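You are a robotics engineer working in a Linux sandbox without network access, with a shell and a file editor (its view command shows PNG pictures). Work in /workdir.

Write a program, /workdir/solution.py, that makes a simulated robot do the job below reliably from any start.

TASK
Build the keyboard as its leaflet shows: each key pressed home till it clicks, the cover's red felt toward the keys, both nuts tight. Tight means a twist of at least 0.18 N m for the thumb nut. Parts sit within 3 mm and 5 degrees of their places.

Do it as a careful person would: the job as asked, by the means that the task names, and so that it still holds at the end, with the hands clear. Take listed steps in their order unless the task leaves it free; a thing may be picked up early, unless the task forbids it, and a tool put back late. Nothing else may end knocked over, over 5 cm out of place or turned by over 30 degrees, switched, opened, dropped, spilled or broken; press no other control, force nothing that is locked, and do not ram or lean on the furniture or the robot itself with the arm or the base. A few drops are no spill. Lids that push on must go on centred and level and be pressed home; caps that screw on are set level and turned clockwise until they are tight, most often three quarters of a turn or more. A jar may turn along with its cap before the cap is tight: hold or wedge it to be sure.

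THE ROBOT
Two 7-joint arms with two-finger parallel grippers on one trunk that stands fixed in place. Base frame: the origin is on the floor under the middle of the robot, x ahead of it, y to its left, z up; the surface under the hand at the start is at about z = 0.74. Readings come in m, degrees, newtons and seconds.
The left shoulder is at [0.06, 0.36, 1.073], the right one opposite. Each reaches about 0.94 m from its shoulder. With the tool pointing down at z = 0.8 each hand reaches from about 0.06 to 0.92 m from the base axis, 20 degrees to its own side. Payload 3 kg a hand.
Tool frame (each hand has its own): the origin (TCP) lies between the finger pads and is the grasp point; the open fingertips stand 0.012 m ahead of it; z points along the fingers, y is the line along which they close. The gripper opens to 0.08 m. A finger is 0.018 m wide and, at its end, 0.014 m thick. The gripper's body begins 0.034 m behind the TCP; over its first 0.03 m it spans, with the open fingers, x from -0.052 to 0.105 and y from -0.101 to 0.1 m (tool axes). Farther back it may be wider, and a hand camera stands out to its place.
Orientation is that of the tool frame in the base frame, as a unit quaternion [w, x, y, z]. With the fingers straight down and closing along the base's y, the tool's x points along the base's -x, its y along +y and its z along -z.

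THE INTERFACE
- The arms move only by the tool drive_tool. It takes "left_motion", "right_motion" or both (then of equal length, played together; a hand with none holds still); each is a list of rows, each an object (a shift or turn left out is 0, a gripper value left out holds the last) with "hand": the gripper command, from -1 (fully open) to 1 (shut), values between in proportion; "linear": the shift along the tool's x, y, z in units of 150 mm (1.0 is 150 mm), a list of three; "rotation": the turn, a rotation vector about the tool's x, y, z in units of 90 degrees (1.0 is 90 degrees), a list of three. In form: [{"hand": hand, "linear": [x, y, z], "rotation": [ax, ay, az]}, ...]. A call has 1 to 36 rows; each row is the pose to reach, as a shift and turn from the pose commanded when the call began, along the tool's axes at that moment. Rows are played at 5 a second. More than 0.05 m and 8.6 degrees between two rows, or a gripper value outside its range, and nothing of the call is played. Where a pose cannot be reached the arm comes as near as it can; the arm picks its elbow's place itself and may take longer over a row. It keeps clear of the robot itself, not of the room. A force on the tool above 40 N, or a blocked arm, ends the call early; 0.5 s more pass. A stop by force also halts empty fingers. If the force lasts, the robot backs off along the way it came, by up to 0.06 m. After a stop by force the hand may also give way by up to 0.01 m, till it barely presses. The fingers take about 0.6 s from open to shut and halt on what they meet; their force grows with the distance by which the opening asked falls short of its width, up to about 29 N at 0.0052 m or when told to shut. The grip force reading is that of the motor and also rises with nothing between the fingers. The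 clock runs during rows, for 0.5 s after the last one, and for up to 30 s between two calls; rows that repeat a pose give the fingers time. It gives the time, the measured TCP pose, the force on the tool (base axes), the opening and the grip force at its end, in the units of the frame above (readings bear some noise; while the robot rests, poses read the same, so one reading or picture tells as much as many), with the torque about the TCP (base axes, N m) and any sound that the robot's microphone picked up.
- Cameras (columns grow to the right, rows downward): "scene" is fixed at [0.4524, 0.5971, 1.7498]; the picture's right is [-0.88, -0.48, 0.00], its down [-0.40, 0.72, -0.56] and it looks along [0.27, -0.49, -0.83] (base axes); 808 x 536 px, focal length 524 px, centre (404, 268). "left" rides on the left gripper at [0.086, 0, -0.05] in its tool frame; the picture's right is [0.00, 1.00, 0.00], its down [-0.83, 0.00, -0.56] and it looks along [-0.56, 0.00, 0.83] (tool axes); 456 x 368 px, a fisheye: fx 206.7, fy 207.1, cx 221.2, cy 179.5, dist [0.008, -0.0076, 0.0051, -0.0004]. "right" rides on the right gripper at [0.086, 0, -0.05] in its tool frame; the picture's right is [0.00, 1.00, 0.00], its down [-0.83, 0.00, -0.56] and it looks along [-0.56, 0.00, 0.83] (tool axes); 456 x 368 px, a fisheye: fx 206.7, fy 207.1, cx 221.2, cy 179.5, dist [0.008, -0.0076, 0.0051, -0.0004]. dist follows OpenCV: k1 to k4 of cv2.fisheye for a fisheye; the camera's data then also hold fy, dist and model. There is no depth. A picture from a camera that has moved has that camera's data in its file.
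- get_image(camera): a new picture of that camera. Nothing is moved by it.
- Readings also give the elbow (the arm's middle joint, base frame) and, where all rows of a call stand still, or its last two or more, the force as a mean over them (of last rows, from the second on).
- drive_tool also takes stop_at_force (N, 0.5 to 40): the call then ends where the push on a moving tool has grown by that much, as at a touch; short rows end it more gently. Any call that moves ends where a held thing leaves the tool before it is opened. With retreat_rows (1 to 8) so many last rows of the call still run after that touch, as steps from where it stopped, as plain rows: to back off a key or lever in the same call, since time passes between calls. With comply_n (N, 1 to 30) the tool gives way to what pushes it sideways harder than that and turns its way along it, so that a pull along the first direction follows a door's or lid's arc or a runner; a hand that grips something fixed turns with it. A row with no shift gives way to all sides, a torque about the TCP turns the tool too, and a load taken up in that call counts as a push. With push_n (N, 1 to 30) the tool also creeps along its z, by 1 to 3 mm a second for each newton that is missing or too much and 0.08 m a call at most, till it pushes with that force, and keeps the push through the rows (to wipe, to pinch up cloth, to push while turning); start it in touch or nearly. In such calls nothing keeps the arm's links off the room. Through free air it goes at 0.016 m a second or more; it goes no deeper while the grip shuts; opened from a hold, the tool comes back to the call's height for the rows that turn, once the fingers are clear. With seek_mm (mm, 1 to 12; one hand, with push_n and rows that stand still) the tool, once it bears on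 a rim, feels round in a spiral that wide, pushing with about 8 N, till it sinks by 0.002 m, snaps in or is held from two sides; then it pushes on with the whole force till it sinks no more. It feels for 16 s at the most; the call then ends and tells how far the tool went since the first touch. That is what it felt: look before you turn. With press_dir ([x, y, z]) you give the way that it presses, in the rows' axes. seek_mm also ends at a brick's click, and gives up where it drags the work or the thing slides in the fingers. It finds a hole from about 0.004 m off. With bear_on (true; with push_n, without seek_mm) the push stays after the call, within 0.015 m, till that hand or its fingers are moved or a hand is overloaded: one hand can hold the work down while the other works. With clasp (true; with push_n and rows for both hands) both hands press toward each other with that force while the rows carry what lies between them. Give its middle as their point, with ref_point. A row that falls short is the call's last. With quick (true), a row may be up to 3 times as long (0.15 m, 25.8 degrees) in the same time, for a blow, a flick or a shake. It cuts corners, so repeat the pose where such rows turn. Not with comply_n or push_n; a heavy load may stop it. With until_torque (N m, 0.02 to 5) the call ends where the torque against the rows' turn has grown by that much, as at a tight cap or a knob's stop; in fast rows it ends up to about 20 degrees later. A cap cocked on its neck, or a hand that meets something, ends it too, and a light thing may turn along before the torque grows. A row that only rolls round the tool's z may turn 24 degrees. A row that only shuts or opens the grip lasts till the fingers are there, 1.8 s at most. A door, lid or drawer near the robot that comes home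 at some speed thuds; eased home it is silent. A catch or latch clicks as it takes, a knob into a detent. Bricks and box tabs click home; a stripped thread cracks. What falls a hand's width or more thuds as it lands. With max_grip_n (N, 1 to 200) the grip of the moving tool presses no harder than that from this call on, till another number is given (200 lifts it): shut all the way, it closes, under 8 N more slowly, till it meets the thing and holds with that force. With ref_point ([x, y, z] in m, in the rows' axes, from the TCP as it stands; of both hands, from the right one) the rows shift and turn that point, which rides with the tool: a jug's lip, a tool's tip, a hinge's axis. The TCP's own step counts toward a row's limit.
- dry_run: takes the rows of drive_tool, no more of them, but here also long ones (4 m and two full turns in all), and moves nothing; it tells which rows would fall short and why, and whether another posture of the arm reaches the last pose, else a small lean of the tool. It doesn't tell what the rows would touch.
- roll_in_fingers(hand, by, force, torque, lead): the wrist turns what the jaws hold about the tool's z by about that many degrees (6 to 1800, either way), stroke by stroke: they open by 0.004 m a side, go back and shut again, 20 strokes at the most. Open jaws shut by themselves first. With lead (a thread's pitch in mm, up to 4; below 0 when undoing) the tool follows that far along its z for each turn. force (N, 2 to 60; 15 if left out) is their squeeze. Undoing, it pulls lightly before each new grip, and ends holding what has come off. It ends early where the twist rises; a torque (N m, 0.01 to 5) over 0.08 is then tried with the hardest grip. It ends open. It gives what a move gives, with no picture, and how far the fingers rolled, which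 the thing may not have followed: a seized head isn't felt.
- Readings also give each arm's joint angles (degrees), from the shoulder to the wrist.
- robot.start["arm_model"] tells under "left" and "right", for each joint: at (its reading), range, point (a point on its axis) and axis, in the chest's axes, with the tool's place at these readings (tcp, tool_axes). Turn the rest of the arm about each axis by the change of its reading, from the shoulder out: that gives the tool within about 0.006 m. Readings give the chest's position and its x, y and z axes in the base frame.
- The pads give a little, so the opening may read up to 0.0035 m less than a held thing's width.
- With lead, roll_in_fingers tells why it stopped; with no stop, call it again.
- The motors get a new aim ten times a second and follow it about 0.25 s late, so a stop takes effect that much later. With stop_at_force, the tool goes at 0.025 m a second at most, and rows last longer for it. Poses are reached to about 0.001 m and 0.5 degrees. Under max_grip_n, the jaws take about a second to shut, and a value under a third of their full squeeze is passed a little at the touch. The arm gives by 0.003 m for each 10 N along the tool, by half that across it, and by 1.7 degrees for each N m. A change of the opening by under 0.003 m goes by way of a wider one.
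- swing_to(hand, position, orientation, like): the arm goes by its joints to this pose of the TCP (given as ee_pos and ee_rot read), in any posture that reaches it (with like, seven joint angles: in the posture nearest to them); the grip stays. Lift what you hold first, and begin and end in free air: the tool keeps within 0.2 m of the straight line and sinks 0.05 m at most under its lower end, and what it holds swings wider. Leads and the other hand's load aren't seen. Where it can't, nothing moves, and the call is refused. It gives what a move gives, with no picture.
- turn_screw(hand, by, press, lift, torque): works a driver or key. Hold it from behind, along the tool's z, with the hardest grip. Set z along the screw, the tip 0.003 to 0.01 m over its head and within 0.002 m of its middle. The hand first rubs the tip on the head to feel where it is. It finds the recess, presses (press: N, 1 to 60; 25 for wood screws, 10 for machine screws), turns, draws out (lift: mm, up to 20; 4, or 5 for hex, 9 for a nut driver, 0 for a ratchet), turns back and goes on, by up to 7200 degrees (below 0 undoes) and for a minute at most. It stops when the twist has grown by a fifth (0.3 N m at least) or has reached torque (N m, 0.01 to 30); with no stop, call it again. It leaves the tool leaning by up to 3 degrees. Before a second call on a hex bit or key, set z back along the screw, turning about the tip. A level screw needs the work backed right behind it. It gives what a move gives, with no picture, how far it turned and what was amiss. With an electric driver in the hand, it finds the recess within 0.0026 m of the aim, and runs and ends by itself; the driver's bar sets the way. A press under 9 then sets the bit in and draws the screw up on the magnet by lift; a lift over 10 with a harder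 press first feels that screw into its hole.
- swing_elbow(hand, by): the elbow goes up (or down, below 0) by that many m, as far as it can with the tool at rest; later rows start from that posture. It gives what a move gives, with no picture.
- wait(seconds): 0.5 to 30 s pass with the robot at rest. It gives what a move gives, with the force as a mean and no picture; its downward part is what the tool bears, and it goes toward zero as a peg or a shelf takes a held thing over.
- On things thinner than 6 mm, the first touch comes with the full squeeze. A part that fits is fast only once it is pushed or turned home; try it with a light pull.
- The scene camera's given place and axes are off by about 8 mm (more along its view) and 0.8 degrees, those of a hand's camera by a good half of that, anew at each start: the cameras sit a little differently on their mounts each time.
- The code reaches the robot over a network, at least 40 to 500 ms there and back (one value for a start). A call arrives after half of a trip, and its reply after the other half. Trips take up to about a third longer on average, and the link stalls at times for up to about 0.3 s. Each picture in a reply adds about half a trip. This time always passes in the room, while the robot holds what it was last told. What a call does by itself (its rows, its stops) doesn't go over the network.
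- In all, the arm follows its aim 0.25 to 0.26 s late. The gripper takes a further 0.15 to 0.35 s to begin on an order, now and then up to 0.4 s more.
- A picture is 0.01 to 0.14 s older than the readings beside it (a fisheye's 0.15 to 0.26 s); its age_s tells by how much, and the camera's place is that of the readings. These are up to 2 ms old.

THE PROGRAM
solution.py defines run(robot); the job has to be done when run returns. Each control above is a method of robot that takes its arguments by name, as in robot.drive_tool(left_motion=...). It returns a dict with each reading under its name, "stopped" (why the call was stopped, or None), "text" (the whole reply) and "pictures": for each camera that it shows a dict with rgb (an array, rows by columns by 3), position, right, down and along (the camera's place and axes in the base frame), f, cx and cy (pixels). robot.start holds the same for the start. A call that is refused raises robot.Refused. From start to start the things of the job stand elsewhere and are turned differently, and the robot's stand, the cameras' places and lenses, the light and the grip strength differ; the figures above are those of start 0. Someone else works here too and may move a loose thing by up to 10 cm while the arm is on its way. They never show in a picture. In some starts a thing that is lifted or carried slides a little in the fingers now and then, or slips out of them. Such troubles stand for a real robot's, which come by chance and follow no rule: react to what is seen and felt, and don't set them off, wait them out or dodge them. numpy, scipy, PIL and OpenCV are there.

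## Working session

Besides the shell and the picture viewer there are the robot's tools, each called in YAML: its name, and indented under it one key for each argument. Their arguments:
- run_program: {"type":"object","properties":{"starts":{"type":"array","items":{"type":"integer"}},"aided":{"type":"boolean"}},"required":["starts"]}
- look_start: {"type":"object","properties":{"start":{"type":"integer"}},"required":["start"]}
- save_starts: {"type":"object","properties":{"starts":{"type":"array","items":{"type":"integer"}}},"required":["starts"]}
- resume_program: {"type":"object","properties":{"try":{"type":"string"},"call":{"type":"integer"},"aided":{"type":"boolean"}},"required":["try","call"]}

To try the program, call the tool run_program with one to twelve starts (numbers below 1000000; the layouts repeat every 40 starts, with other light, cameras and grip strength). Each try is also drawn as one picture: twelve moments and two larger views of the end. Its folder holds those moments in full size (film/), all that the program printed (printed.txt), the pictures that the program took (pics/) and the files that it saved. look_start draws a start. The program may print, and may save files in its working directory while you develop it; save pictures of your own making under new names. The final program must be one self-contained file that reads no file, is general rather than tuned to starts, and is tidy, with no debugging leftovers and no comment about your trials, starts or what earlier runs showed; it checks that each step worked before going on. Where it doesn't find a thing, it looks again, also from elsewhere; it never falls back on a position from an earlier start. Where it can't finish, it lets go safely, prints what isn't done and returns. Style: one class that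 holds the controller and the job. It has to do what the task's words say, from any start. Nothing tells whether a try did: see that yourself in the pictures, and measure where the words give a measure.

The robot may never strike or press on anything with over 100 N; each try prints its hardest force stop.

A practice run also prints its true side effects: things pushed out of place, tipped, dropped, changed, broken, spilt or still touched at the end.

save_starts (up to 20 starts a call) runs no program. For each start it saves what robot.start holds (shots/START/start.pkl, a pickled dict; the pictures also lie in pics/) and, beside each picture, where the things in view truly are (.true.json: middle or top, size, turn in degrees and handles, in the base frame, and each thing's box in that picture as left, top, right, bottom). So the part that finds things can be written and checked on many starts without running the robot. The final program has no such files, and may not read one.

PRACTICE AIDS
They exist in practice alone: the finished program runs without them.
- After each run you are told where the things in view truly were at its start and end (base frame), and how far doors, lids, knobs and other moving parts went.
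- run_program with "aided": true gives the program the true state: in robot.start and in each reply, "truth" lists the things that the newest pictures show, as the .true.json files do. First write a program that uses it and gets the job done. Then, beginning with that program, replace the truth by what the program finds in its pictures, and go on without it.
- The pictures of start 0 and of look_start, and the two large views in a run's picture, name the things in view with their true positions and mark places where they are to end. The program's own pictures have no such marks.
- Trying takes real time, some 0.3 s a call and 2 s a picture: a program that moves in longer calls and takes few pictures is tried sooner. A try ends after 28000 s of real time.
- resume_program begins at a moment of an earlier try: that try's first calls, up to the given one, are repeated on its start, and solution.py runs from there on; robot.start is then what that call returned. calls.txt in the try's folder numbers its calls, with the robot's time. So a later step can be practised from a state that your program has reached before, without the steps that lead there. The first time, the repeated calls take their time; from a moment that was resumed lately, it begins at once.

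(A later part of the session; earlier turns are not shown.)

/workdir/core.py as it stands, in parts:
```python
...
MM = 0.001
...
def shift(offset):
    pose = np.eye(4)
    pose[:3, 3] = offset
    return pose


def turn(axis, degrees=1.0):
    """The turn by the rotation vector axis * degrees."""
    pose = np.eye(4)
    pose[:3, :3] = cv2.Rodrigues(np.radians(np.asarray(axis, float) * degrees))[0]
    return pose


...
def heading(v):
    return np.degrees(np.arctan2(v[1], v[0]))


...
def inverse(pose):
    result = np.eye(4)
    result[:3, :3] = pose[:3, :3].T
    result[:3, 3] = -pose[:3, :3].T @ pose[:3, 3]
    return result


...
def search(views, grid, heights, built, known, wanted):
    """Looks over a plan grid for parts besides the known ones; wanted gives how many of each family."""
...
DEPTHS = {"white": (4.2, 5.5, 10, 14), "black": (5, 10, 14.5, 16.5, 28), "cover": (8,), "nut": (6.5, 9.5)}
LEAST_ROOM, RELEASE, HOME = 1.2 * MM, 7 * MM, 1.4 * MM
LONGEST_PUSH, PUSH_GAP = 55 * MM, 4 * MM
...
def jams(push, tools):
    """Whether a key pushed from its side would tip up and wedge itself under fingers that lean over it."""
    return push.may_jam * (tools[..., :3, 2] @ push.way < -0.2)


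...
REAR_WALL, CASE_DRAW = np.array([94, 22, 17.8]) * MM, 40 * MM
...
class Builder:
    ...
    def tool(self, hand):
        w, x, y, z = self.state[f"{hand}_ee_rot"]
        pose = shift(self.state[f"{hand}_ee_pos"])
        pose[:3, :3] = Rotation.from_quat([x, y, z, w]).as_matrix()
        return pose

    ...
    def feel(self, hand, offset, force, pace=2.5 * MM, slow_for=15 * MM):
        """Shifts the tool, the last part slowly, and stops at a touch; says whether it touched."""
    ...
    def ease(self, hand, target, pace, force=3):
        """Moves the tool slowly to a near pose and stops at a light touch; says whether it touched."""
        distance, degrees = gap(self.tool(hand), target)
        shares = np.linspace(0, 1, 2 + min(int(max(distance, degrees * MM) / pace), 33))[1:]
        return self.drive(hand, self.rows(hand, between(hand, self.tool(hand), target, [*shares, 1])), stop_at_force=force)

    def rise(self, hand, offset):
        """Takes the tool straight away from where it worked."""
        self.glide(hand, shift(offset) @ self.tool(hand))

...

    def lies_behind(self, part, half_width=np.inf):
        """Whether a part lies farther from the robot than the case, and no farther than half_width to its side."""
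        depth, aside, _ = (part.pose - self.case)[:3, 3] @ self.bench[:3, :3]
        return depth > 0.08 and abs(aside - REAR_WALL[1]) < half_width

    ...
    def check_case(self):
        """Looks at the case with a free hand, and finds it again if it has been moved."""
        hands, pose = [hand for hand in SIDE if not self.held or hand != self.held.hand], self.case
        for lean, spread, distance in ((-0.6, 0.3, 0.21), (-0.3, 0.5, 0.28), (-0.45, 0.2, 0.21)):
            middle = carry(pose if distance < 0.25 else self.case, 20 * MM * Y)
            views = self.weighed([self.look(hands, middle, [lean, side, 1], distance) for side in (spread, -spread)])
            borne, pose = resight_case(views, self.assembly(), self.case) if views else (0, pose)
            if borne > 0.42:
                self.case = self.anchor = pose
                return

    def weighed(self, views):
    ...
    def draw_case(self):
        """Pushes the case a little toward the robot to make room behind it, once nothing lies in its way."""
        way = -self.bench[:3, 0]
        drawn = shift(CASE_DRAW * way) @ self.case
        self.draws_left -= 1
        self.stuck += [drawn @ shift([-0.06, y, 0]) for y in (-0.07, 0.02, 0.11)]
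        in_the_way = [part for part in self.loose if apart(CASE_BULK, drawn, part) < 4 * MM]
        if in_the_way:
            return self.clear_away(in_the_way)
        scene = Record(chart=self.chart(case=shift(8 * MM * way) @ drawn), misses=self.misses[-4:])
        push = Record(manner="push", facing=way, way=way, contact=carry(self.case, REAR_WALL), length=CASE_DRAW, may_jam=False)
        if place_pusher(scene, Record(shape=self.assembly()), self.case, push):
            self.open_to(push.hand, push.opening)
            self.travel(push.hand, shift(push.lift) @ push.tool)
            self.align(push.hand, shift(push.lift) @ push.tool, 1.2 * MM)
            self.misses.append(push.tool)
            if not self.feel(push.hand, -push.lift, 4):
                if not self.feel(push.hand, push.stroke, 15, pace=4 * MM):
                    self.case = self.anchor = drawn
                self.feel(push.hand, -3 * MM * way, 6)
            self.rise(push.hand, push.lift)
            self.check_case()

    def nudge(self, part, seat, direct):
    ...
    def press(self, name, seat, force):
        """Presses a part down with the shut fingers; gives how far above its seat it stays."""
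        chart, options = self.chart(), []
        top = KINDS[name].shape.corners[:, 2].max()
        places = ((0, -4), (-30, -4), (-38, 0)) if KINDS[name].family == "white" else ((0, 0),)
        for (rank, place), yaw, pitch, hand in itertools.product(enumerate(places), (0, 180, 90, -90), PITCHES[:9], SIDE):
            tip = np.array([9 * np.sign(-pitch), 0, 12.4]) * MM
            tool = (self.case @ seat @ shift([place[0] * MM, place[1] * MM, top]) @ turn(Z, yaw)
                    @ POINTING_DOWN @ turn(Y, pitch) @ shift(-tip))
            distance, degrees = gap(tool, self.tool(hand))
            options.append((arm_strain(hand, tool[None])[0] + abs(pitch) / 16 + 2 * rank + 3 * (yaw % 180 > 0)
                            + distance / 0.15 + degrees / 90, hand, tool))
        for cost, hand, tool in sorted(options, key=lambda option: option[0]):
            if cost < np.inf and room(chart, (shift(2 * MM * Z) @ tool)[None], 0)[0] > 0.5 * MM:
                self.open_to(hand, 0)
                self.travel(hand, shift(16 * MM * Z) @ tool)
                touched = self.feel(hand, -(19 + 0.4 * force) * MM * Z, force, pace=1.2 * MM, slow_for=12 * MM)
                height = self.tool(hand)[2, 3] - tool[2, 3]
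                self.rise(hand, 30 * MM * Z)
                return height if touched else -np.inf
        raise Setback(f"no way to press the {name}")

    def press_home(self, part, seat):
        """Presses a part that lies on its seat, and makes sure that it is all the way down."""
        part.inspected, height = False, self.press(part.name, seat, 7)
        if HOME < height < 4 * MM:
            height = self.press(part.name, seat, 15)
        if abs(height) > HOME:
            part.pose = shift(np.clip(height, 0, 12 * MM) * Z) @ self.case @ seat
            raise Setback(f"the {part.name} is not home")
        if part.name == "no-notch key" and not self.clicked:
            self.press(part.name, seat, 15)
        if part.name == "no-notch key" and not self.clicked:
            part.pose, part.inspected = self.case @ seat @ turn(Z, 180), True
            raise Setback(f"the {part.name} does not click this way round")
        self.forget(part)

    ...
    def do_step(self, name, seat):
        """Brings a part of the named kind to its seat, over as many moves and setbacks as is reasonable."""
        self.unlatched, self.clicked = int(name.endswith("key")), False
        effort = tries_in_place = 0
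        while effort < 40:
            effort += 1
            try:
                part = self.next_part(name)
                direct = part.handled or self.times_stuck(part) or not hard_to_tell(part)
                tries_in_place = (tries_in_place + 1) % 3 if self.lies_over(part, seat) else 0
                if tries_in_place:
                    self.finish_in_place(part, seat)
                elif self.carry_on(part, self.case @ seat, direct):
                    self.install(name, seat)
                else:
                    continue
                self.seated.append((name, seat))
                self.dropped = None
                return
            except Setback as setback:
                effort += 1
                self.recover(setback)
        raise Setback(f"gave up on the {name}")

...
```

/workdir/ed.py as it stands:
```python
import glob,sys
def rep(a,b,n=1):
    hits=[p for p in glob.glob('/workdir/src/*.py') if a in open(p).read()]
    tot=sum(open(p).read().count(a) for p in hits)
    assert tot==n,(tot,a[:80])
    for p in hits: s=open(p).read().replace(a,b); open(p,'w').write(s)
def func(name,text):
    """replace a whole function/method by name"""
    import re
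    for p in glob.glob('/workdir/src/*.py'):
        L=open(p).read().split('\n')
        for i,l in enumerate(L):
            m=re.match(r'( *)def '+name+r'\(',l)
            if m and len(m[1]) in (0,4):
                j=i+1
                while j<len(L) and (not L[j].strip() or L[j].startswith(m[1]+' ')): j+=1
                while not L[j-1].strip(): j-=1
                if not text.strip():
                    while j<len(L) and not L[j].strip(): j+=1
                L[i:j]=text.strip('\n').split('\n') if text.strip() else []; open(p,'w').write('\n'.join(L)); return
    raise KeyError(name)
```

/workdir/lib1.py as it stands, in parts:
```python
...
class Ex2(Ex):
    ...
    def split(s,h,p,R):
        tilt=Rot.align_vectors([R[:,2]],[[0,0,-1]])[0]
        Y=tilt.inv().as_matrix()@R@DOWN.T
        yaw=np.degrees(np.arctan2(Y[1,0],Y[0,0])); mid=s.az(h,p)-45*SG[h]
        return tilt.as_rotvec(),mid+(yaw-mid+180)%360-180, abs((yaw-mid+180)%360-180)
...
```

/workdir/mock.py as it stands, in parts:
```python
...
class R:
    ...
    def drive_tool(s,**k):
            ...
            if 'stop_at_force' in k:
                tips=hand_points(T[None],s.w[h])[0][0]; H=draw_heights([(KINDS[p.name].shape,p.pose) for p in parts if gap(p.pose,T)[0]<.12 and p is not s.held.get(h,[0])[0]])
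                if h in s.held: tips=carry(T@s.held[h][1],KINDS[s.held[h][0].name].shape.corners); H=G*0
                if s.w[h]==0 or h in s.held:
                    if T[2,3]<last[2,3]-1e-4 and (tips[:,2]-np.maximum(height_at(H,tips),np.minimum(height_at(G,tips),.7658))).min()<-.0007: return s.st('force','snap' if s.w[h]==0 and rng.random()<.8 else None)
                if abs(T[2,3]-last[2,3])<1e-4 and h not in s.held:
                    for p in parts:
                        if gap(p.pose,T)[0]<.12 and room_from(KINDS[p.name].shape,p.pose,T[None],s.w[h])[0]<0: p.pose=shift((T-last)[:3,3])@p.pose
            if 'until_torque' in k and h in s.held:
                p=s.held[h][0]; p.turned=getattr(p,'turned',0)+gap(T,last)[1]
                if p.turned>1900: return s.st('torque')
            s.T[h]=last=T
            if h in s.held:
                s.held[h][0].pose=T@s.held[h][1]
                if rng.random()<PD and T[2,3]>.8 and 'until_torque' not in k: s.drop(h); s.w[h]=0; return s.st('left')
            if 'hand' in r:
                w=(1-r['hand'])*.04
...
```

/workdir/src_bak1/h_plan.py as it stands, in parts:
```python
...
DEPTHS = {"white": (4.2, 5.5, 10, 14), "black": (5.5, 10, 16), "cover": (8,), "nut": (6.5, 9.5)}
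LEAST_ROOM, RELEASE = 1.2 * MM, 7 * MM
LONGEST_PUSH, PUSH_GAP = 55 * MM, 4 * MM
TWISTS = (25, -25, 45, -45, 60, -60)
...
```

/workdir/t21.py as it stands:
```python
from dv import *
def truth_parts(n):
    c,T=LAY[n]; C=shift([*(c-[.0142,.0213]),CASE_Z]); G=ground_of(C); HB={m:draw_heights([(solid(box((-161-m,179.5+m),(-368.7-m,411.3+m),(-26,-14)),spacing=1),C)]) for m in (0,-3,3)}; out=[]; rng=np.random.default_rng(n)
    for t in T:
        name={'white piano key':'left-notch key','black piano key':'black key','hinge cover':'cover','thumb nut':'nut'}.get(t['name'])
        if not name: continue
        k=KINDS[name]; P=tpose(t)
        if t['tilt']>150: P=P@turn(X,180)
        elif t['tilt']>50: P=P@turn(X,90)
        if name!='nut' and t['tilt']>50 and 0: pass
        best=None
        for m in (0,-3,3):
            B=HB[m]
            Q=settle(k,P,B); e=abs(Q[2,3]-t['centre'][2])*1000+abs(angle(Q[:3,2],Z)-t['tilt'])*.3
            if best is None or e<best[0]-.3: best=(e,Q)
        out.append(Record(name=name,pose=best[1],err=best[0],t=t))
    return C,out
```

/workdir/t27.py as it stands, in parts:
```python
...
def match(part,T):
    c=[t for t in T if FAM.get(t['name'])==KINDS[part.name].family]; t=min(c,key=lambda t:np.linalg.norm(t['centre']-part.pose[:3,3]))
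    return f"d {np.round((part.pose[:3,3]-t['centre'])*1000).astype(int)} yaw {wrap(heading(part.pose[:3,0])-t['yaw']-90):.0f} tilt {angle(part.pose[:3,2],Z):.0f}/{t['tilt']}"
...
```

run_program:
  starts: [67,79]

```text
start 67: the program ran to its end; ended at 1875 s after 1150 calls; force stops 0; side effects: none; picture: runs/024_start67/film.png
truly, at the start (base frame, m): hinge cover middle [0.372, -0.311, 0.745], turned 74.0 degrees; white piano key middle [0.75, 0.239, 0.761], turned -92.0 degrees; white piano key middle [0.687, 0.189, 0.761], turned 95.0 degrees; white piano key middle [0.504, 0.364, 0.75], turned 18.0 degrees; white piano key middle [0.506, 0.005, 0.761], turned -57.0 degrees; white piano key middle [0.714, 0.355, 0.758], turned -126.0 degrees; white piano key middle [0.504, 0.116, 0.761], turned 72.0 degrees; white piano key middle [0.75, 0.127, 0.761], turned -93.0 degrees; white piano key middle [0.595, 0.264, 0.761], turned 105.0 degrees; black piano key middle [0.564, -0.155, 0.767], turned 10.0 degrees; black piano key middle [0.662, -0.478, 0.755], turned 127.0 degrees; black piano key middle [0.833, -0.035, 0.767], turned -23.0 degrees; black piano key middle [0.764, -0.463, 0.755], turned 114.0 degrees; black piano key middle [0.773, -0.408, 0.767], turned 111.0 degrees; thumb nut middle [0.536, -0.304, 0.758], turned 166.0 degrees; thumb nut middle [0.784, -0.248, 0.758], turned -52.0 degrees
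truly, at the end (base frame, m): hinge cover middle [0.711, -0.074, 0.79], turned -91.0 degrees; white piano key middle [0.64, -0.061, 0.775], turned -91.0 degrees; white piano key middle [0.64, -0.084, 0.775], turned -91.0 degrees; white piano key middle [0.639, -0.131, 0.775], turned -91.0 degrees; white piano key middle [0.641, 0.01, 0.775], turned -91.0 degrees; white piano key middle [0.64, -0.108, 0.775], turned -91.0 degrees; white piano key middle [0.641, -0.014, 0.775], turned -91.0 degrees; white piano key middle [0.641, -0.037, 0.775], turned -91.0 degrees; white piano key middle [0.639, -0.155, 0.775], turned -91.0 degrees; black piano key middle [0.663, -0.002, 0.781], turned -91.0 degrees; black piano key middle [0.662, -0.026, 0.781], turned -90.0 degrees; black piano key middle [0.662, -0.073, 0.781], turned -91.0 degrees; black piano key middle [0.661, -0.096, 0.781], turned -91.0 degrees; black piano key middle [0.661, -0.12, 0.781], turned -91.0 degrees; thumb nut middle [0.717, -0.144, 0.801], turned 161.0 degrees; thumb nut middle [0.719, -0.004, 0.801], turned -47.0 degrees
Setback: a left-notch key is not where it was
Setback: the both-notch key sits too deep in the fingers

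start 79: the program ran to its end; ended at 4498 s after 2721 calls; force stops 0; side effects: none; picture: runs/024_start79/film.png
truly, at the start (base frame, m): hinge cover middle [0.818, -0.219, 0.757], turned 156.0 degrees; white piano key middle [0.615, 0.409, 0.749], turned 92.0 degrees; white piano key middle [0.549, 0.148, 0.761], turned 153.0 degrees; white piano key middle [0.793, 0.449, 0.755], turned 1.0 degrees; white piano key middle [0.59, -0.105, 0.761], turned -27.0 degrees; white piano key middle [0.806, 0.26, 0.761], turned 71.0 degrees; white piano key middle [0.852, 0.077, 0.761], turned 4.0 degrees; white piano key middle [0.8, 0.177, 0.761], turned -93.0 degrees; white piano key middle [0.67, 0.205, 0.761], turned -172.0 degrees; black piano key middle [0.84, -0.452, 0.755], turned -82.0 degrees; black piano key middle [0.868, -0.041, 0.767], turned 26.0 degrees; black piano key middle [0.601, -0.368, 0.767], turned 57.0 degrees; black piano key middle [0.823, -0.372, 0.767], turned -33.0 degrees; black piano key middle [0.706, -0.438, 0.755], turned 99.0 degrees; thumb nut middle [0.672, -0.34, 0.758], turned -152.0 degrees; thumb nut middle [0.749, -0.333, 0.758], turned -90.0 degrees
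truly, at the end (base frame, m): hinge cover middle [0.778, -0.02, 0.79], turned -90.0 degrees; white piano key middle [0.709, -0.009, 0.775], turned -89.0 degrees; white piano key middle [0.709, 0.038, 0.775], turned -90.0 degrees; white piano key middle [0.709, -0.08, 0.775], turned -90.0 degrees; white piano key middle [0.709, 0.061, 0.775], turned -90.0 degrees; white piano key middle [0.709, -0.056, 0.775], turned -89.0 degrees; white piano key middle [0.709, -0.033, 0.775], turned -89.0 degrees; white piano key middle [0.709, 0.014, 0.775], turned -90.0 degrees; white piano key middle [0.71, -0.103, 0.775], turned -90.0 degrees; black piano key middle [0.731, -0.044, 0.781], turned -90.0 degrees; black piano key middle [0.73, 0.05, 0.781], turned -89.0 degrees; black piano key middle [0.731, -0.021, 0.781], turned -89.0 degrees; black piano key middle [0.731, -0.068, 0.781], turned -90.0 degrees; black piano key middle [0.73, 0.026, 0.781], turned -89.0 degrees; thumb nut middle [0.788, -0.091, 0.801], turned -159.0 degrees; thumb nut middle [0.787, 0.049, 0.801], turned 104.0 degrees
Setback: the both-notch key left the fingers
Setback: the right-notch key has been moved
Setback: the no-notch key does not click this way round
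Setback: the hand touched something on its way to the black key
Setback: the black key left the fingers
Setback: the right arm was stopped on its way
Setback: the nut is not home
Setback: the nut is not home
Setback: the nut is not home
Setback: the nut is stuck
Setback: the nut is not home
Setback: the nut is not home
Setback: the nut is stuck
Setback: the nut is not home
Setback: the nut is not home
Setback: the nut is stuck
Setback: the nut is not home
Setback: the nut is not home
Setback: the nut is stuck
Setback: the nut is not home
Setback: the nut is not home
Setback: the nut is stuck
Setback: the nut is not home
Setback: the nut is not home
Setback: the nut is stuck
Setback: the nut is not home
Stopped: gave up on the nut. Not done: nut.
```

```bash
cd /workdir; ls -l --time-style=full-iso runs/024_start*/ | grep -E "log.txt|film.png|printed"; ls -l --time-style=full-iso runs/024_start67/pics | sed -n '2p;$p';  ls -l --time-style=full-iso runs/024_start79/pics | sed -n '2p;$p'; tail -1 runs/024_start67/log.txt; tail -1 runs/024_start79/log.txt; ./lq 024_start79 88 3000 'do_step|draw_case|check_case|best_push|SETBACK|press =|lower_in =|turning' | cut -c1-150 | head -80; ./lq 024_start67 88 3000 'draw_case|check_case|best_push|SETBACK|turning' | cut -c1-150
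```

```text
-rw-r--r-- 1 agent agent  1605656 1970-01-01 00:00:00.000000000 +0000 film.png
-rw-r--r-- 1 agent agent   124154 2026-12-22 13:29:01.048748160 +0000 log.txt
-rw-r--r-- 1 agent agent      103 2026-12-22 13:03:38.280816546 +0000 printed.txt
-rw-r--r-- 1 agent agent  1379799 1970-01-01 00:00:00.000000000 +0000 film.png
-rw-r--r-- 1 agent agent   285087 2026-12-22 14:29:47.720584392 +0000 log.txt
-rw-r--r-- 1 agent agent      901 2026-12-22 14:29:42.472584628 +0000 printed.txt
-rw-r--r-- 1 agent agent    267 1970-01-01 00:00:00.000000000 +0000 000_left.json
-rw-r--r-- 1 agent agent 193377 1970-01-01 00:00:00.000000000 +0000 995_right.png
-rw-r--r-- 1 agent agent    269 1970-01-01 00:00:00.000000000 +0000 000_left.json
-rw-r--r-- 1 agent agent 195340 1970-01-01 00:00:00.000000000 +0000 998_right.png
 1875.3 #1150 END rss 768 cpu 195 seated 16
 4497.7 #2721 END rss 595 cpu 739 seated 15
#180 best_push = <push left [825.4 67.4 776] yaw 4 lean 24 op 80 way 4 len 0.03> 
#224 best_push = <tip right [878.5 -24.8 791.8] yaw -167 lean 38 op 0 way -154 len 0.045> 
#244 best_push = <push left [848.2 38.2 773.8] yaw 12 lean 24 op 80 way -155 len 0.018000000000000002> 
#278 best_push = <push left [884 122.2 780.2] yaw -172 lean 43 op 0 way -172 len 0.045> 
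#299 best_push = <push left [872.2 162.9 780.2] yaw -169 lean 38 op 80 way -169 len 0.045> 
#319 best_push = <push left [858.7 162.3 776] yaw 18 lean 24 op 80 way -162 len 0.045> 
#340 do_step right-notch key [0 82.2 9 0 0 0]
#378 do_step both-notch key [0 58.8 9 0 0 0]
#396 SETBACK in set_down: the both-notch key left the fingers
#456 do_step left-notch key [0 35.2 9 0 0 0]
#496 do_step right-notch key [0 11.8 9 0 0 0]
#517 SETBACK in confirm: the right-notch key has been moved
#577 do_step both-notch key [0 -11.8 9 0 0 0]
#674 do_step both-notch key [0 -35.2 9 0 0 0]
#724 do_step no-notch key [0 -82.2 9 0 0 0]
#814 do_step left-notch key [0 -58.8 9 0 0 0]
#896 do_step black key [21.5 70.5 15 0 0 0]
#947 SETBACK in pick: the hand touched something on its way to the black key
#987 SETBACK in set_down: the black key left the fingers
#989 SETBACK in check_case: the right arm was stopped on its way
#1091 do_step black key [21.5 0 15 0 0 0]
#1133 do_step black key [21.5 -47 15 0 0 0]
#1176 do_step black key [21.5 47 15 0 0 0]
#1211 do_step black key [21.5 -23.5 15 0 0 0]
#1243 do_step cover [70 0 23.5 0 0 0]
#1288 do_step nut [78 70.5 34.5 0 0 0]
#1494 do_step nut [78 -70.5 34.5 0 0 0]
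#1803 SETBACK in pick: the nut is stuck
#1974 SETBACK in pick: the nut is stuck
#2139 SETBACK in pick: the nut is stuck
#2298 SETBACK in pick: the nut is stuck
#2482 SETBACK in pick: the nut is stuck
#2647 SETBACK in pick: the nut is stuck
#2720 SETBACK in do_step: gave up on the nut
#197 best_push = <tip right [835.9 -91.5 791.6] yaw 170 lean 43 op 80 way 157 len 0.045> 
#214 best_push = <push left [835.6 65.3 773.8] yaw 170 lean 48 op 80 way -113 len 0.03> 
#234 SETBACK in inspect: a left-notch key is not where it was
#409 SETBACK in lower_in: the both-notch key sits too deep in the fingers
```

```bash
cd /workdir; ls -l --time-style=full-iso runs/02[12]_start*/log.txt | awk '{print $7,$9}' | cut -c1-8,19- | sort | tr '\n' ' '; echo; grep -E "press =|lower_in =|turning_range =|check_case =|sight_seat =" runs/024_start79/log.txt | awk '{n=substr($2,2)+0} n>1240' | cut -c1-120 | head -40; echo; grep -E "press =|lower_in =|turning_range =|check_case =" runs/024_start67/log.txt | tail -7 | cut -c1-120; for r in 67 79; do grep -A12 " draw_case" runs/024_start$r/log.txt | grep -E "draw_case|stop_at" | cut -c1-150; grep "check_case =" runs/024_start$r/log.txt | head -3 | cut -c1-120; done
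```

```text
03:37:07 runs/021_start14/log.txt 03:39:12 runs/021_start19/log.txt 03:41:42 runs/021_start15/log.txt 03:43:19 runs/021_start16/log.txt 03:47:19 runs/021_start17/log.txt 03:56:51 runs/021_start12/log.txt 04:01:06 runs/021_start7/log.txt 04:10:37 runs/021_start10/log.txt 04:28:32 runs/021_start13/log.txt 04:35:59 runs/021_start28/log.txt 06:44:18 runs/022_start21/log.txt 06:51:09 runs/022_start31/log.txt 06:56:18 runs/022_start25/log.txt 06:56:24 runs/022_start39/log.txt 06:58:01 runs/022_start27/log.txt 07:00:18 runs/022_start30/log.txt 07:02:17 runs/022_start10/log.txt 08:13:23 runs/022_start7/log.txt 08:49:15 runs/022_start37/log.txt 08:51:54 runs/022_start23/log.txt 
 1903.1 #1243  press = 0.0004  
 1943.8 #1272   sight_seat = None [-6.8  0.3 -0.1  0.1  0.1 -0.4] 
 1947.2 #1275   sight_seat = None [-7.   0.6 -0.3  0.1  0.  -0.2] 
 1962.6 #1282  lower_in = 0.0005  
 1974.5 #1288  press = 0.0006  
 2010.3 #1314   sight_seat = None [-7.5  1.   0.1  0.1  0.1 -0.2] 
 2024.1 #1324   sight_seat = None [-7.8  1.  -0.1  0.1  0.1 -0.2] 
 2036.2 #1332  lower_in = 0.0054  
 2036.2 #1332   turning_range = [-60, 60]  
 2309.7 #1494  press = 0.0011  
 2338.0 #1517   sight_seat = None [-8.7  1.1 -0.1  0.1  0.2 -1.5] 
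 2341.3 #1520   sight_seat = None [-8.1  1.4 -0.2  0.1  0.2 -1.3] 
 2356.2 #1531   sight_seat = None [-8.   1.2 -0.2  0.1  0.3 -1.5] 
 2365.9 #1536  lower_in = 0.0049  
 2365.9 #1536   turning_range = [-50, 190]  
 2531.7 #1626  press = 0.0016  
 2539.0 #1630  press = 0.0017  
 2554.7 #1641   check_case = None [-6.6  0.7 -0.4  0.2  0.3 -1.2] cpu 2
 2624.4 #1672   turning_range = [-20, 210]  
 2661.4 #1695  press = 0.0017  
 2668.8 #1699  press = 0.0016  
 2677.3 #1708   check_case = None [-6.8  1.  -0.5  0.2  0.3 -1.2] cpu 2
 2737.3 #1734   turning_range = [-30, 200]  
 2781.2 #1760  press = 0.0019  
 2788.5 #1764  press = 0.0018  
 2796.9 #1773   check_case = None [-6.9  1.2 -0.6  0.2  0.3 -1.2] 
 2868.9 #1812   check_case = None [-6.6  1.3 -0.7  0.3  0.3 -1.2] 
 2932.2 #1842   turning_range = [-30, 210]  
 2972.6 #1865  press = 0.0023  
 2980.2 #1869  press = 0.0022  
 2988.6 #1878   check_case = None [-6.   1.1 -0.6  0.3  0.3 -1.1] 
 3049.8 #1906   turning_range = [-30, 210]  
 3093.3 #1932  press = 0.0019  
 3100.7 #1936  press = 0.0019  
 3109.3 #1945   check_case = None [-5.4  1.1 -0.6  0.3  0.3 -0.9] 
 3179.1 #1983   check_case = None [-5.5  1.6 -0.7  0.3  0.3 -0.8] 
 3241.2 #2011   turning_range = [-20, 220]  
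 3274.8 #2034  press = 0.0023  
 3281.6 #2038  press = 0.0022  
 3295.7 #2048   check_case = None [-4.6  1.2 -0.7  0.3  0.3 -0.7] cpu 2

 1463.2 #925  press = 0.0002  
 1502.3 #952  lower_in = 0.0053  
 1502.3 #952   turning_range = [-60, 180]  
 1662.0 #1035  press = 0.0006  
 1705.0 #1066  lower_in = 0.0054  
 1705.0 #1066   turning_range = [-60, 180]  
 1871.8 #1149  press = 0.0007  
  135.1 #97  draw_case 
  198.0 #135  draw_case 
  251.2 #172  draw_case 
  272.9 #176   . r 16 ['stop_at_force'] [766.  -49.2 787.7] yaw -0 lean 8 F [-0.1, 0.2, 0.0] M 0.03 w 0.0 j5 -22  
  274.8 #177   . r 11 ['stop_at_force'] [747.7 -50.9 791.7] yaw -1 lean 8 F [1.0, 0.6, 0.2] M -0.01 w 0.0 j5 -22  STOP stopped in row 7 (right hand): 
  276.0 #178   . r 3 ['stop_at_force'] [750.9 -51.3 791.6] yaw -1 lean 8 F [-0.3, 0.3, -0.8] M 0.02 w 0.0 j5 -22  
  285.7 #188   check_case = None [-18.9  -0.7  -0.1  -0.    0.   -0.6] cpu 11
  664.7 #419   check_case = None [-19.   -0.9  -0.1   0.   -0.   -0.5] 
  171.8 #115  draw_case 
  234.7 #155  draw_case 
  248.1 #159   . l 16 ['stop_at_force'] [813.6   0.7 789.2] yaw 0 lean 24 F [0.5, 0.4, -0.4] M 0.0 w 0.2 j5 -8  
  249.5 #160   . l 11 ['stop_at_force'] [807.2   1.9 790.4] yaw 0 lean 24 F [-0.2, -0.4, -0.2] M 0.0 w 0.2 j5 -9  STOP stopped in row 4 (left hand): t
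  250.7 #161   . l 3 ['stop_at_force'] [809.5   0.5 788.5] yaw 0 lean 24 F [-0.4, -0.6, 0.1] M 0.03 w 0.2 j5 -9  
  260.0 #171   check_case = None [-6.9  0.   0.1 -0.  -0.1  0.1] 
  647.8 #405   check_case = None [-6.4 -0.   0.   0.   0.   0.1] 
 1197.6 #782   check_case = None [-6.2  0.2 -0.1  0.1  0.   0.1] 
```

```bash
cd /workdir; awk '{n=substr($2,2)+0} n>=1510 && n<=1660' runs/024_start79/log.txt | grep -E "until_torque|stop_at|press|lower_in|fit_held" | cut -c1-165 | sed "s/'until_torque'/ut/; s/'stop_at_force'/sf/; s/stopped in row//" | head -48; echo;  awk '{n=substr($2,2)+0} n>=985 && n<=992' runs/024_start79/log.txt | cut -c1-260
```

```text
 2334.1 #1514   fit_held  0.76 [-0.9 -1.   0.2  0.  -0.  -0. ]
 2334.1 #1514  lower_in [ 78.  -70.5  34.5   0.    0.    0. ]
 2338.0 #1517   fit_held  0.70 [-0.8 -1.   0.2  0.  -0.  -0. ]
 2341.3 #1520   fit_held  0.40 [-0.8  0.   0.2  0.  -0.  -0. ]
 2345.1 #1522   . r 8 [sf] [777.3 -93.  823. ] yaw -0 lean 8 F [0.6, 1.2, -0.8] M 0.01 w 23.5 j5 -1  
 2350.5 #1526   . r 22 [sf] [777.3 -92.4 820.4] yaw -0 lean 8 F [0.2, -1.1, 0.8] M 0.0 w 23.5 j5 -1  STOP  9 (right hand): the force on th
 2351.9 #1527   . r 16 [sf] [777.3 -92.4 820.3] yaw -0 lean 8 F [0.6, -0.4, -0.3] M -0.04 w 23.5 j5 -1  STOP  4 (right hand): the force on
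 2356.2 #1531   fit_held  0.63 [-1.  -1.   0.2  0.  -0.  -0. ]
 2359.0 #1532   . r 8 [sf] [775.8 -92.8 824.6] yaw -0 lean 8 F [0.5, -0.3, -0.3] M -0.03 w 23.5 j5 -1  
 2364.6 #1535   . r 22 [sf] [776.5 -93.5 814.8] yaw -0 lean 8 F [-0.7, -0.6, -0.9] M -0.01 w 23.5 j5 -1  STOP  15 (right hand): the force 
 2365.9 #1536   . r 8 [sf] [776.5 -93.5 814.8] yaw -0 lean 8 F [-0.3, -0.4, -0.2] M -0.02 w 23.5 j5 -1  STOP  4 (right hand): the force on
 2365.9 #1536  lower_in = 0.0049  
 2368.9 #1538   . r 5 ['quick', ut] [776.8 -92.6 814.7] yaw -50 lean 7 F [2.5, -2.0, -2.0] M -0.03 w 23.8 j5 6  
 2379.1 #1543   . r 13 ['quick', ut] [778.3 -92.7 814.7] yaw -51 lean 8 F [-6.0, -6.2, 1.9] M -0.01 w 23.9 j5 6  
 2390.0 #1549   . r 13 ['quick', ut] [778.2 -93.5 813.9] yaw -51 lean 8 F [1.6, -2.2, -0.3] M -0.02 w 24.1 j5 5  
 2400.4 #1555   . r 13 ['quick', ut] [778.2 -92.8 813.4] yaw -51 lean 9 F [0.7, -4.2, 0.4] M 0.0 w 23.8 j5 5  
 2412.6 #1562   . r 13 ['quick', ut] [778.1 -92.2 812.1] yaw -50 lean 8 F [0.7, -6.4, 2.2] M 0.04 w 23.8 j5 5  
 2422.8 #1567   . r 13 ['quick', ut] [779.  -92.8 812.1] yaw -51 lean 8 F [0.3, -5.8, 2.0] M 0.03 w 23.6 j5 5  
 2432.9 #1572   . r 13 ['quick', ut] [779.2 -92.6 812.1] yaw -51 lean 8 F [0.0, -2.9, -0.4] M 0.03 w 23.8 j5 5  
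 2442.7 #1577   . r 13 ['quick', ut] [778.7 -93.6 812.2] yaw -51 lean 7 F [0.0, -4.2, -2.4] M 0.01 w 24.0 j5 5  
 2452.6 #1582   . r 13 ['quick', ut] [779.1 -93.3 811.3] yaw -51 lean 8 F [-2.2, -4.8, 0.6] M 0.03 w 23.6 j5 5  
 2462.6 #1587   . r 13 ['quick', ut] [777.6 -92.3 811.1] yaw -51 lean 8 F [3.3, -3.3, 2.1] M -0.02 w 24.1 j5 5  
 2472.8 #1592   . r 13 ['quick', ut] [778.3 -92.6 810.4] yaw -51 lean 7 F [2.0, -3.7, 1.2] M -0.01 w 24.0 j5 5  
 2483.3 #1598   . r 13 ['quick', ut] [778.6 -92.9 809.3] yaw -51 lean 8 F [-1.3, -5.0, 0.2] M -0.01 w 23.9 j5 5  
 2493.8 #1604   . r 13 ['quick', ut] [777.9 -93.1 810. ] yaw -11 lean 8 F [-1.3, 0.1, -0.3] M -0.04 w 24.2 j5 -0  STOP  11 (right hand): th
 2505.1 #1610   . r 35 [ut] [779.3 -93.6 809.8] yaw 101 lean 8 F [0.3, 0.6, -0.6] M -0.01 w 23.5 j5 -15  STOP  11 (right hand): the torque 
 2511.7 #1614   . r 35 [ut] [779.3 -93.  809.5] yaw 101 lean 8 F [-0.7, -1.1, 0.2] M -0.16 w 23.5 j5 -15  STOP  12 (right hand): the torque
 2520.6 #1620   . r 35 [ut] [779.7 -92.9 810.1] yaw 100 lean 8 F [1.6, 1.0, 0.1] M -0.2 w 23.6 j5 -14  STOP  12 (right hand): the torque gr
 2523.4 #1622  press nut [ 78.  -70.5  34.5   0.    0.    0. ] 7
 2530.1 #1625   . r 14 [sf] [778.4 -92.4 820.2] yaw 178 lean 0 F [0.1, -0.1, 0.4] M 0.03 w 0.0 j5 -31  STOP  11 (right hand): the force on
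 2531.7 #1626  press = 0.0016  
 2531.7 #1626  press nut [ 78.  -70.5  34.5   0.    0.    0. ] 15
 2537.4 #1629   . r 15 [sf] [779.4 -92.3 820.3] yaw 179 lean 0 F [-1.1, -0.3, 1.5] M -0.02 w 0.0 j5 -31  STOP  12 (right hand): the force 
 2539.0 #1630  press = 0.0017  

 1503.8 #986   picture
 1503.8 #986   fit_held  0.61 [ 0.2 -0.1 -0.8  0.   0.1 -0. ]
 1505.7 #987   . r 5 ['quick'] [ 614.4 -198.8  777.5] yaw 30 lean 0 F [-0.2, -0.5, 0.1] M 0.01 w 0.3 j5 -59  
 1505.7 #987  SETBACK in set_down: the black key left the fingers
 1505.7 #987  recover the black key left the fingers
 1506.7 #989    . r 10 ['quick'] [ 614.7 -199.   777.1] yaw 30 lean 0 F [0.7, -0.4, -0.1] M -0.01 w 0.3 j5 -58  STOP stopped in row 1 (right hand): the held thing left the tool; the commanded pose is now the measured one
 1506.7 #989   SETBACK in check_case: the right arm was stopped on its way
 1506.7 #989   look_for_missing 
 1509.0 #991    . r 7 ['quick'] [ 659.2 -186.9  928. ] yaw 15 lean 0 F [-0.7, -0.1, 1.1] M -0.02 w 0.3 j5 -42  
 1510.5 #992    . r 1 [] [ 659.8 -187.5  927.8] yaw 15 lean 0 F [-0.6, 0.5, -0.5] M 0.03 w 79.8 j5 -42  
```

```bash
cd /workdir; export OMP_NUM_THREADS=1 OPENBLAS_NUM_THREADS=1; python3 - <<'EOF'
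import glob,re,collections,numpy as np
D=collections.defaultdict(list)
for f in glob.glob('runs/02[124]_*/log.txt'):
    for l in open(f):
        m=re.search(r' press (\S+)( key)? \[.*\] (\d+)',l)
        if m: k=('white' if 'notch' in m[1] else m[1],m[3])
        m=re.search(r'press = (\S+)',l)
        if m: D[k].append(float(m[1])*1000)
for k,v in D.items():
    v=np.sort(v); print(k,len(v),'low',v[:4],'median',np.median(v),'high',v[-14:])
EOF
cat > p_fix5.py <<'EOF'
from ed import *
rep("""                self.case = self.anchor = pose
                return
""","""                self.case = self.anchor = self.on_board(pose)
                return
""")
rep('''    def lies_behind(self''','''    def on_board(self, case):
        """A pose of the case without the height and tilt that only the pictures gave it."""
        offset = inverse(self.bench) @ case
        return self.bench @ shift(offset[:3, 3] * [1, 1, 0]) @ turn(Z, heading(offset[:3, 0]))

    def lies_behind(self''')
rep("tool = (self.case @ seat @ shift([place[0] * MM","tool = (self.on_board(self.case) @ seat @ shift([place[0] * MM")
rep("""        if abs(height) > HOME:
""","""        if abs(height) > HOME + MM * (self.clicked or part.name == "nut"):
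""")
rep("""            if not self.feel(push.hand, -push.lift, 4):
                if not self.feel(push.hand, push.stroke, 15, pace=4 * MM):
                    self.case = self.anchor = drawn
                self.feel(push.hand, -3 * MM * way, 6)
""","""            if not self.feel(push.hand, -push.lift, 4):
                for _ in range(4):
                    if not self.ease(push.hand, shift(push.stroke) @ push.tool, 3 * MM, force=24):
                        break
                self.case = self.anchor = shift(way * ((self.tool(push.hand) - push.tool)[:3, 3] @ way - PUSH_GAP)) @ self.case
                self.rise(push.hand, -4 * MM * way)
""")
rep("length=CASE_DRAW, may_jam=False)","length=CASE_DRAW, may_jam=True)")
rep("while effort < 40:","while effort < 32:")
rep('"""Whether a key pushed from its side would tip up and wedge itself under fingers that lean over it."""','"""Whether what is pushed would wedge itself under fingers that lean over it."""')
EOF
python3 p_fix5.py; ./build.sh; cat build.sh; python3 -m pyflakes core.py; awk 'length>130' core.py | wc -l; awk 'length>140 {print FILENAME": "FNR": "$0}' src/*.py; python3 -m pycodestyle --max-line-length=140 core.py 2>&1 | head -20; cat src/a_head.py; python3 - <<'EOF'
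import re,collections
s=open('core.py').read(); c=collections.Counter(re.findall(r'[A-Za-z_]\w*',s))
print([n for n in set(re.findall(r'def (\w+)',s))|set(re.findall(r'\b[A-Z][A-Z_]+\b',s)) if c[n]==1])
print(re.findall(r'#[^-\n]*',s))
EOF
```

```text
('white', '7') 181 low [-0.3 -0.3 -0.3 -0.3] median 0.1 high [0.4 0.4 0.5 0.5 0.5 0.5 0.5 0.5 0.5 0.5 0.7 0.7 0.8 0.8]
('black', '7') 98 low [-0.4 -0.4 -0.3 -0.3] median 0.1 high [0.3 0.3 0.3 0.4 0.4 0.4 0.4 0.4 0.4 0.4 0.4 0.5 0.5 0.6]
('cover', '7') 18 low [-0.2  0.1  0.1  0.1] median 0.3 high [0.1 0.1 0.2 0.2 0.3 0.3 0.3 0.3 0.3 0.4 0.5 0.6 0.6 0.6]
('nut', '7') 47 low [0.1 0.2 0.3 0.3] median 0.9 high [1.6 1.7 1.9 1.9 2.1 2.1 2.2 2.2 2.3 2.3 2.3 2.3 2.4 2.4]
('white', '15') 11 low [-inf -0.1 -0.  -0. ] median 0.1 high [-inf -0.1 -0.  -0.   0.1  0.1  0.1  0.2  0.2  0.2  0.4]
('nut', '15') 14 low [1.6 1.7 1.8 1.9] median 2.2 high [1.6 1.7 1.8 1.9 2.2 2.2 2.2 2.2 2.2 2.3 2.4 2.5 2.5 2.5]
#!/bin/bash
cd /workdir; cat src/[a-z]_*.py > core.py
9
python3.13: No module named pycodestyle
"""Builds the one-octave keyboard kit with two arms.

Everything is found with the hand cameras, by fitting solid models of the kit to the pictures.
Poses are 4 x 4 matrices; lengths are in metres, except in the kit's dimensions (mm).
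The axes of the case and of every part: x toward the rear, y to the player's left, z up.
"""
import contextlib
import functools
import itertools
from types import SimpleNamespace as Record

import cv2
import numpy as np
from scipy import ndimage
from scipy.optimize import least_squares
from scipy.spatial import ConvexHull
from scipy.spatial.transform import Rotation

cv2.setNumThreads(1)

MM = 0.001
X, Y, Z = np.eye(3)


['__init__', 'MORPH_CLOSE', 'TM_CCORR', 'INTER_LINEAR', 'BORDER_CONSTANT', 'MORPH_TOPHAT']
['# ', '# ', "# The leaflet's steps in their order: each a kind of part and its seat in the case. Of the five keys of", '# the third picture, the plain one goes in before its neighbour, so that the fingers can take it out again', '# if it lies the wrong way round.', '# The bench, in the axes of the case: the board under it and the leaflet stand behind it.', '# ', '# A polished face that mirrors the ground cannot be told from it.', '# ', '# ', "# Seen from above: each family's length, least and greatest width (mm), and the ways it can lie.", '# share of the edges that a true fit bears out', '# its best fit under each name, and the pictures that it was inspected in', '# the names under which it did not go into a seat', "# A nut's hub shows only faintly, so here each edge counts that is borne out at all.", '# ', '# ', '# up to, and back by', '# ', '# the ways to move a part without gripping it, and their costs', "# behind this line a part is in danger of falling between the board and the leaflets' stand", '# How a part may be set down on its way, and how far from that it may lean and still fall into it.', '# A black key lies square in the fingers only where they reach below its tapered top.', '# To turn a part, both edges of a finger must meet it, and so low that it does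 not topple.', '# ', '# What lies partly on the board rides up over its edge; what lies wholly on it hardly follows a drag.', '# ', '# How far above its seat a part first meets the case, and from where down its pins, slot or studs guide it.', '# Poses at which a part turned out not to be, at which one could not be got at, and at which the tool did badly.', '# ', '# ', '# ', '# Its sides taper toward the top, so the opening tells how far it has sunk.', '# ', '# ', '# ']
python3.13: No module named pyflakes
```

```bash
cd /workdir; export OMP_NUM_THREADS=1 OPENBLAS_NUM_THREADS=1; python3 - <<'EOF'
from ed import *
rep("""HOME + MM * (self.clicked or part.name == "nut"):""","""(NUT_HOME if part.name == "nut" else HOME):""")
rep("LEAST_ROOM, RELEASE, HOME = 1.2 * MM, 7 * MM, 1.4 * MM","LEAST_ROOM, RELEASE = 1.2 * MM, 7 * MM\nHOME, NUT_HOME = 1.4 * MM, 2.4 * MM    # how far from its seat's height a part may be felt and still be home")
EOF
./build.sh; awk 'length>128 {print FILENAME": "FNR": "$0}' src/*.py; python3 - <<'EOF'
import re
s=open('core.py').read(); L=s.split('\n')
for i,l in enumerate(L):
    if re.match(r'(def |class |@|# -----)',l) and not L[i-1].startswith('@'):
        k=0
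        while not L[i-1-k].strip(): k+=1
        if k!=2 and not L[i-1-k].startswith('# ---'): print('blank',k,i,l[:50])
    if l!=l.rstrip(): print('trail',i)
print(len(re.findall(r'\n{4,}',s)))
EOF
cat mock.py | head -60
```

```text
src/d_view.py: 49:     (top, left), (bottom, right) = (np.maximum(end, 0).astype(int) for end in (outline.min(axis=0) - more, outline.max(axis=0) + more))
src/e_case.py: 53:     starts = [] if best[0] > 0.5 else [guess] + [spot.pose for view in views for spot in spot_case(view, guess, 0.14, 0.14, 180)[:3]]
src/f_find.py: 73:     shiny = cv2.morphologyEx(np.maximum(light, shiny), cv2.MORPH_CLOSE, cv2.getStructuringElement(cv2.MORPH_ELLIPSE, (5, 5))) * view.known
src/f_find.py: 187:         guesses[-1].score -= (0.08 if can_stand else 0.3) + ramp(abs((points[:, 2] - height_at(heights, points)).min()), MM, 15 * MM)
src/f_find.py: 247:         guesses.append(judged(views, expected.name, fit_resting(views, expected.name, expected.pose, heights, blockers), blockers))
src/f_find.py: 404:             if not count or not tries or evidence_from_above(near, shade, place + carry(turn(Z, yaw), band)[None]).mean() < 0.7 * likeness:
src/f_perch.py: 46:                 likeness = sum(cv2.filter2D(seen, -1, wanted, borderType=cv2.BORDER_CONSTANT) for seen, wanted in zip(field, pattern))
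src/g_reach.py: 166:         if (costs[i] < np.inf and room(chart, tools[[i]], OPEN)[0] > 18 * MM and stand_distance(chart.case, sight).min() > 8 * MM
src/h_plan.py: 216:                 candidates += [Record(**{**vars(usable[row.argmin()]), "cost": row.min()}, goal=goal, release=tool[row.argmin()])
src/h_plan.py: 296:             found.append((shift(2 * MM * Z - tips[tips[:, 2] < tips[:, 2].min() + 0.1 * MM].mean(axis=0)) @ tool, opening, cost))
src/i_job.py: 484:         if by_case and self.feel(hand, 14 * MM * (Z if part.perched else unit(move.lift)), 3 if part.name == "nut" else 8, pace=2 * MM):
src/i_job.py: 616:             spin = seat_options(Record(chart=self.chart()), "nut", self.case @ seat, grip[None], np.array([held.width]))[held.hand][1][0]
blank 4 176 def top_of(shape, points):
blank 0 183 # ------------------------------------------------
blank 0 308 # ------------------------------------------------
blank 0 564 # ------------------------------------------------
blank 4 1065 # ------------------------------------------------
2
import sys,os,importlib.util
from t21 import *
n=int(sys.argv[1]); rng=np.random.default_rng(n); PD=float(sys.argv[2]) if len(sys.argv)>2 else 0
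C,parts=truth_parts(n); wn=list(rng.permutation([k for k,_ in STEPS[:8]])); G=draw_heights([(BOARD,C),(solid(*CASE_PIECES,spacing=1),C)])
for p in parts:
    if 'notch' in p.name: p.name=str(wn.pop()); p.pose=settle(KINDS[p.name],p.pose,G,(.03,.006))
PIC=pickle.load(open('shots/0/start.pkl','rb'))['pictures']['left']
S=lambda *a:solid(*a,spacing=.01)
STATIC=[(S(box((-400,300),(-560,600),(-60,-26))),(60,90,65)),(BOARD,(110,110,120)),(STAND,(150,120,80)),(S(*CASE_PIECES[:3]),(120,35,35)),(S(box((-60,61.8),(-95.5,95.5),(-3,-.2)),*CASE_PIECES[3:],box((-60.8,89.5),(99,147),(0,8.6))),(40,40,42)),(S(*[pin(x,y) for x,y in PIN_PLACES]),(190,150,60))]
HOLE=S(drum(0,0,2.8,(-.15,.15),sides=8))
class R:
    class Refused(Exception): pass
    def __init__(s):
        s.T={'left':shift([.41,.04,1.055])@POINTING_DOWN,'right':shift([.47,-.28,1.085])@POINTING_DOWN}; s.w={'left':.08,'right':.08}; s.held={}; s.t=0; s.start=dict(s.st(),truth=LAY[n][1])
    def st(s,stopped=None,heard=None):
        d=dict(time_s=s.t,stopped=stopped,heard=heard)
        for h in SIDE: q=Rotation.from_matrix(s.T[h][:3,:3]).as_quat(); d.update({h+'_ee_pos':list(s.T[h][:3,3]),h+'_ee_rot':[q[3],*q[:3]],h+'_width':s.w[h],h+'_wrist_force':[0,0,0],h+'_mean force':[0,0,0],h+'_moment':[0,0,0],h+'_joint angles':[0]*7})
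        return d
    def dry_run(s,**k): return {}
    def wait(s,**k): return s.st()
    def drop(s,h):
        p,_=s.held.pop(h)
        for k,seat in STEPS:
            if k==p.name and np.linalg.norm((p.pose-C@seat)[:2,3])<.002:
                p.pose=C@seat
                return
        p.pose=settle(KINDS[p.name],p.pose,np.maximum(G,draw_heights([(CASE_BULK,C)]+[(KINDS[q.name].shape,q.pose) for q in parts if q is not p])))
    def drive_tool(s,**k):
        h='left' if 'left_motion' in k else 'right'; T0=s.T[h]; rows=k[h+'_motion']; assert len(rows)<=36; last=T0; s.t+=.5
        for r in rows:
            T=T0@shift(np.array(r.get('linear',[0,0,0]))*.15)@turn(np.array(r.get('rotation',[0,0,0]))*90); m=3 if k.get('quick') else 1; s.t+=.2
            assert gap(T,last)[0]<.05*m and gap(T,last)[1]<8.6*m,gap(T,last)
            if 'stop_at_force' in k:
                tips=hand_points(T[None],s.w[h])[0][0]; H=draw_heights([(KINDS[p.name].shape,p.pose) for p in parts if gap(p.pose,T)[0]<.12 and p is not s.held.get(h,[0])[0]])
                if h in s.held: tips=carry(T@s.held[h][1],KINDS[s.held[h][0].name].shape.corners); H=G*0
                if s.w[h]==0 or h in s.held:
                    if T[2,3]<last[2,3]-1e-4 and (tips[:,2]-np.maximum(height_at(H,tips),np.minimum(height_at(G,tips),.7658))).min()<-.0007: return s.st('force','snap' if s.w[h]==0 and rng.random()<.8 else None)
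                if abs(T[2,3]-last[2,3])<1e-4 and h not in s.held:
                    for p in parts:
                        if gap(p.pose,T)[0]<.12 and room_from(KINDS[p.name].shape,p.pose,T[None],s.w[h])[0]<0: p.pose=shift((T-last)[:3,3])@p.pose
            if 'until_torque' in k and h in s.held:
                p=s.held[h][0]; p.turned=getattr(p,'turned',0)+gap(T,last)[1]
                if p.turned>1900: return s.st('torque')
            s.T[h]=last=T
            if h in s.held:
                s.held[h][0].pose=T@s.held[h][1]
                if rng.random()<PD and T[2,3]>.8 and 'until_torque' not in k: s.drop(h); s.w[h]=0; return s.st('left')
            if 'hand' in r:
                w=(1-r['hand'])*.04
                if h in s.held:
                    if w>s.w[h]: s.drop(h); s.w[h]=w
                    continue
                for p in parts if w<s.w[h] else ():
                    sh=KINDS[p.name].shape; ray=box((-8,0,8),np.arange(-40,40,.2),(0,5,8,11)); L=inverse(T)@p.pose; hit=ray[contains(sh,carry(inverse(L),ray))&(abs(ray[:,1])<s.w[h]/2)]
                    if len(hit) and np.ptp(hit[:,1])>w:
                        if p.name!='nut':
                            a=np.argmax(abs(L[1,1:3]))+1 if abs(L[1,0])<.95 else 0; L=turn_onto(L[:3,a]*np.sign(L[1,a]),Y)@L; hit=ray[contains(sh,carry(inverse(L),ray))]
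                        w=np.ptp(hit[:,1]); s.held[h]=(p,shift(-(hit[:,1].min()+w/2)*Y)@L); p.pose=T@s.held[h][1]; break
                s.w[h]=w
        return s.st()
```

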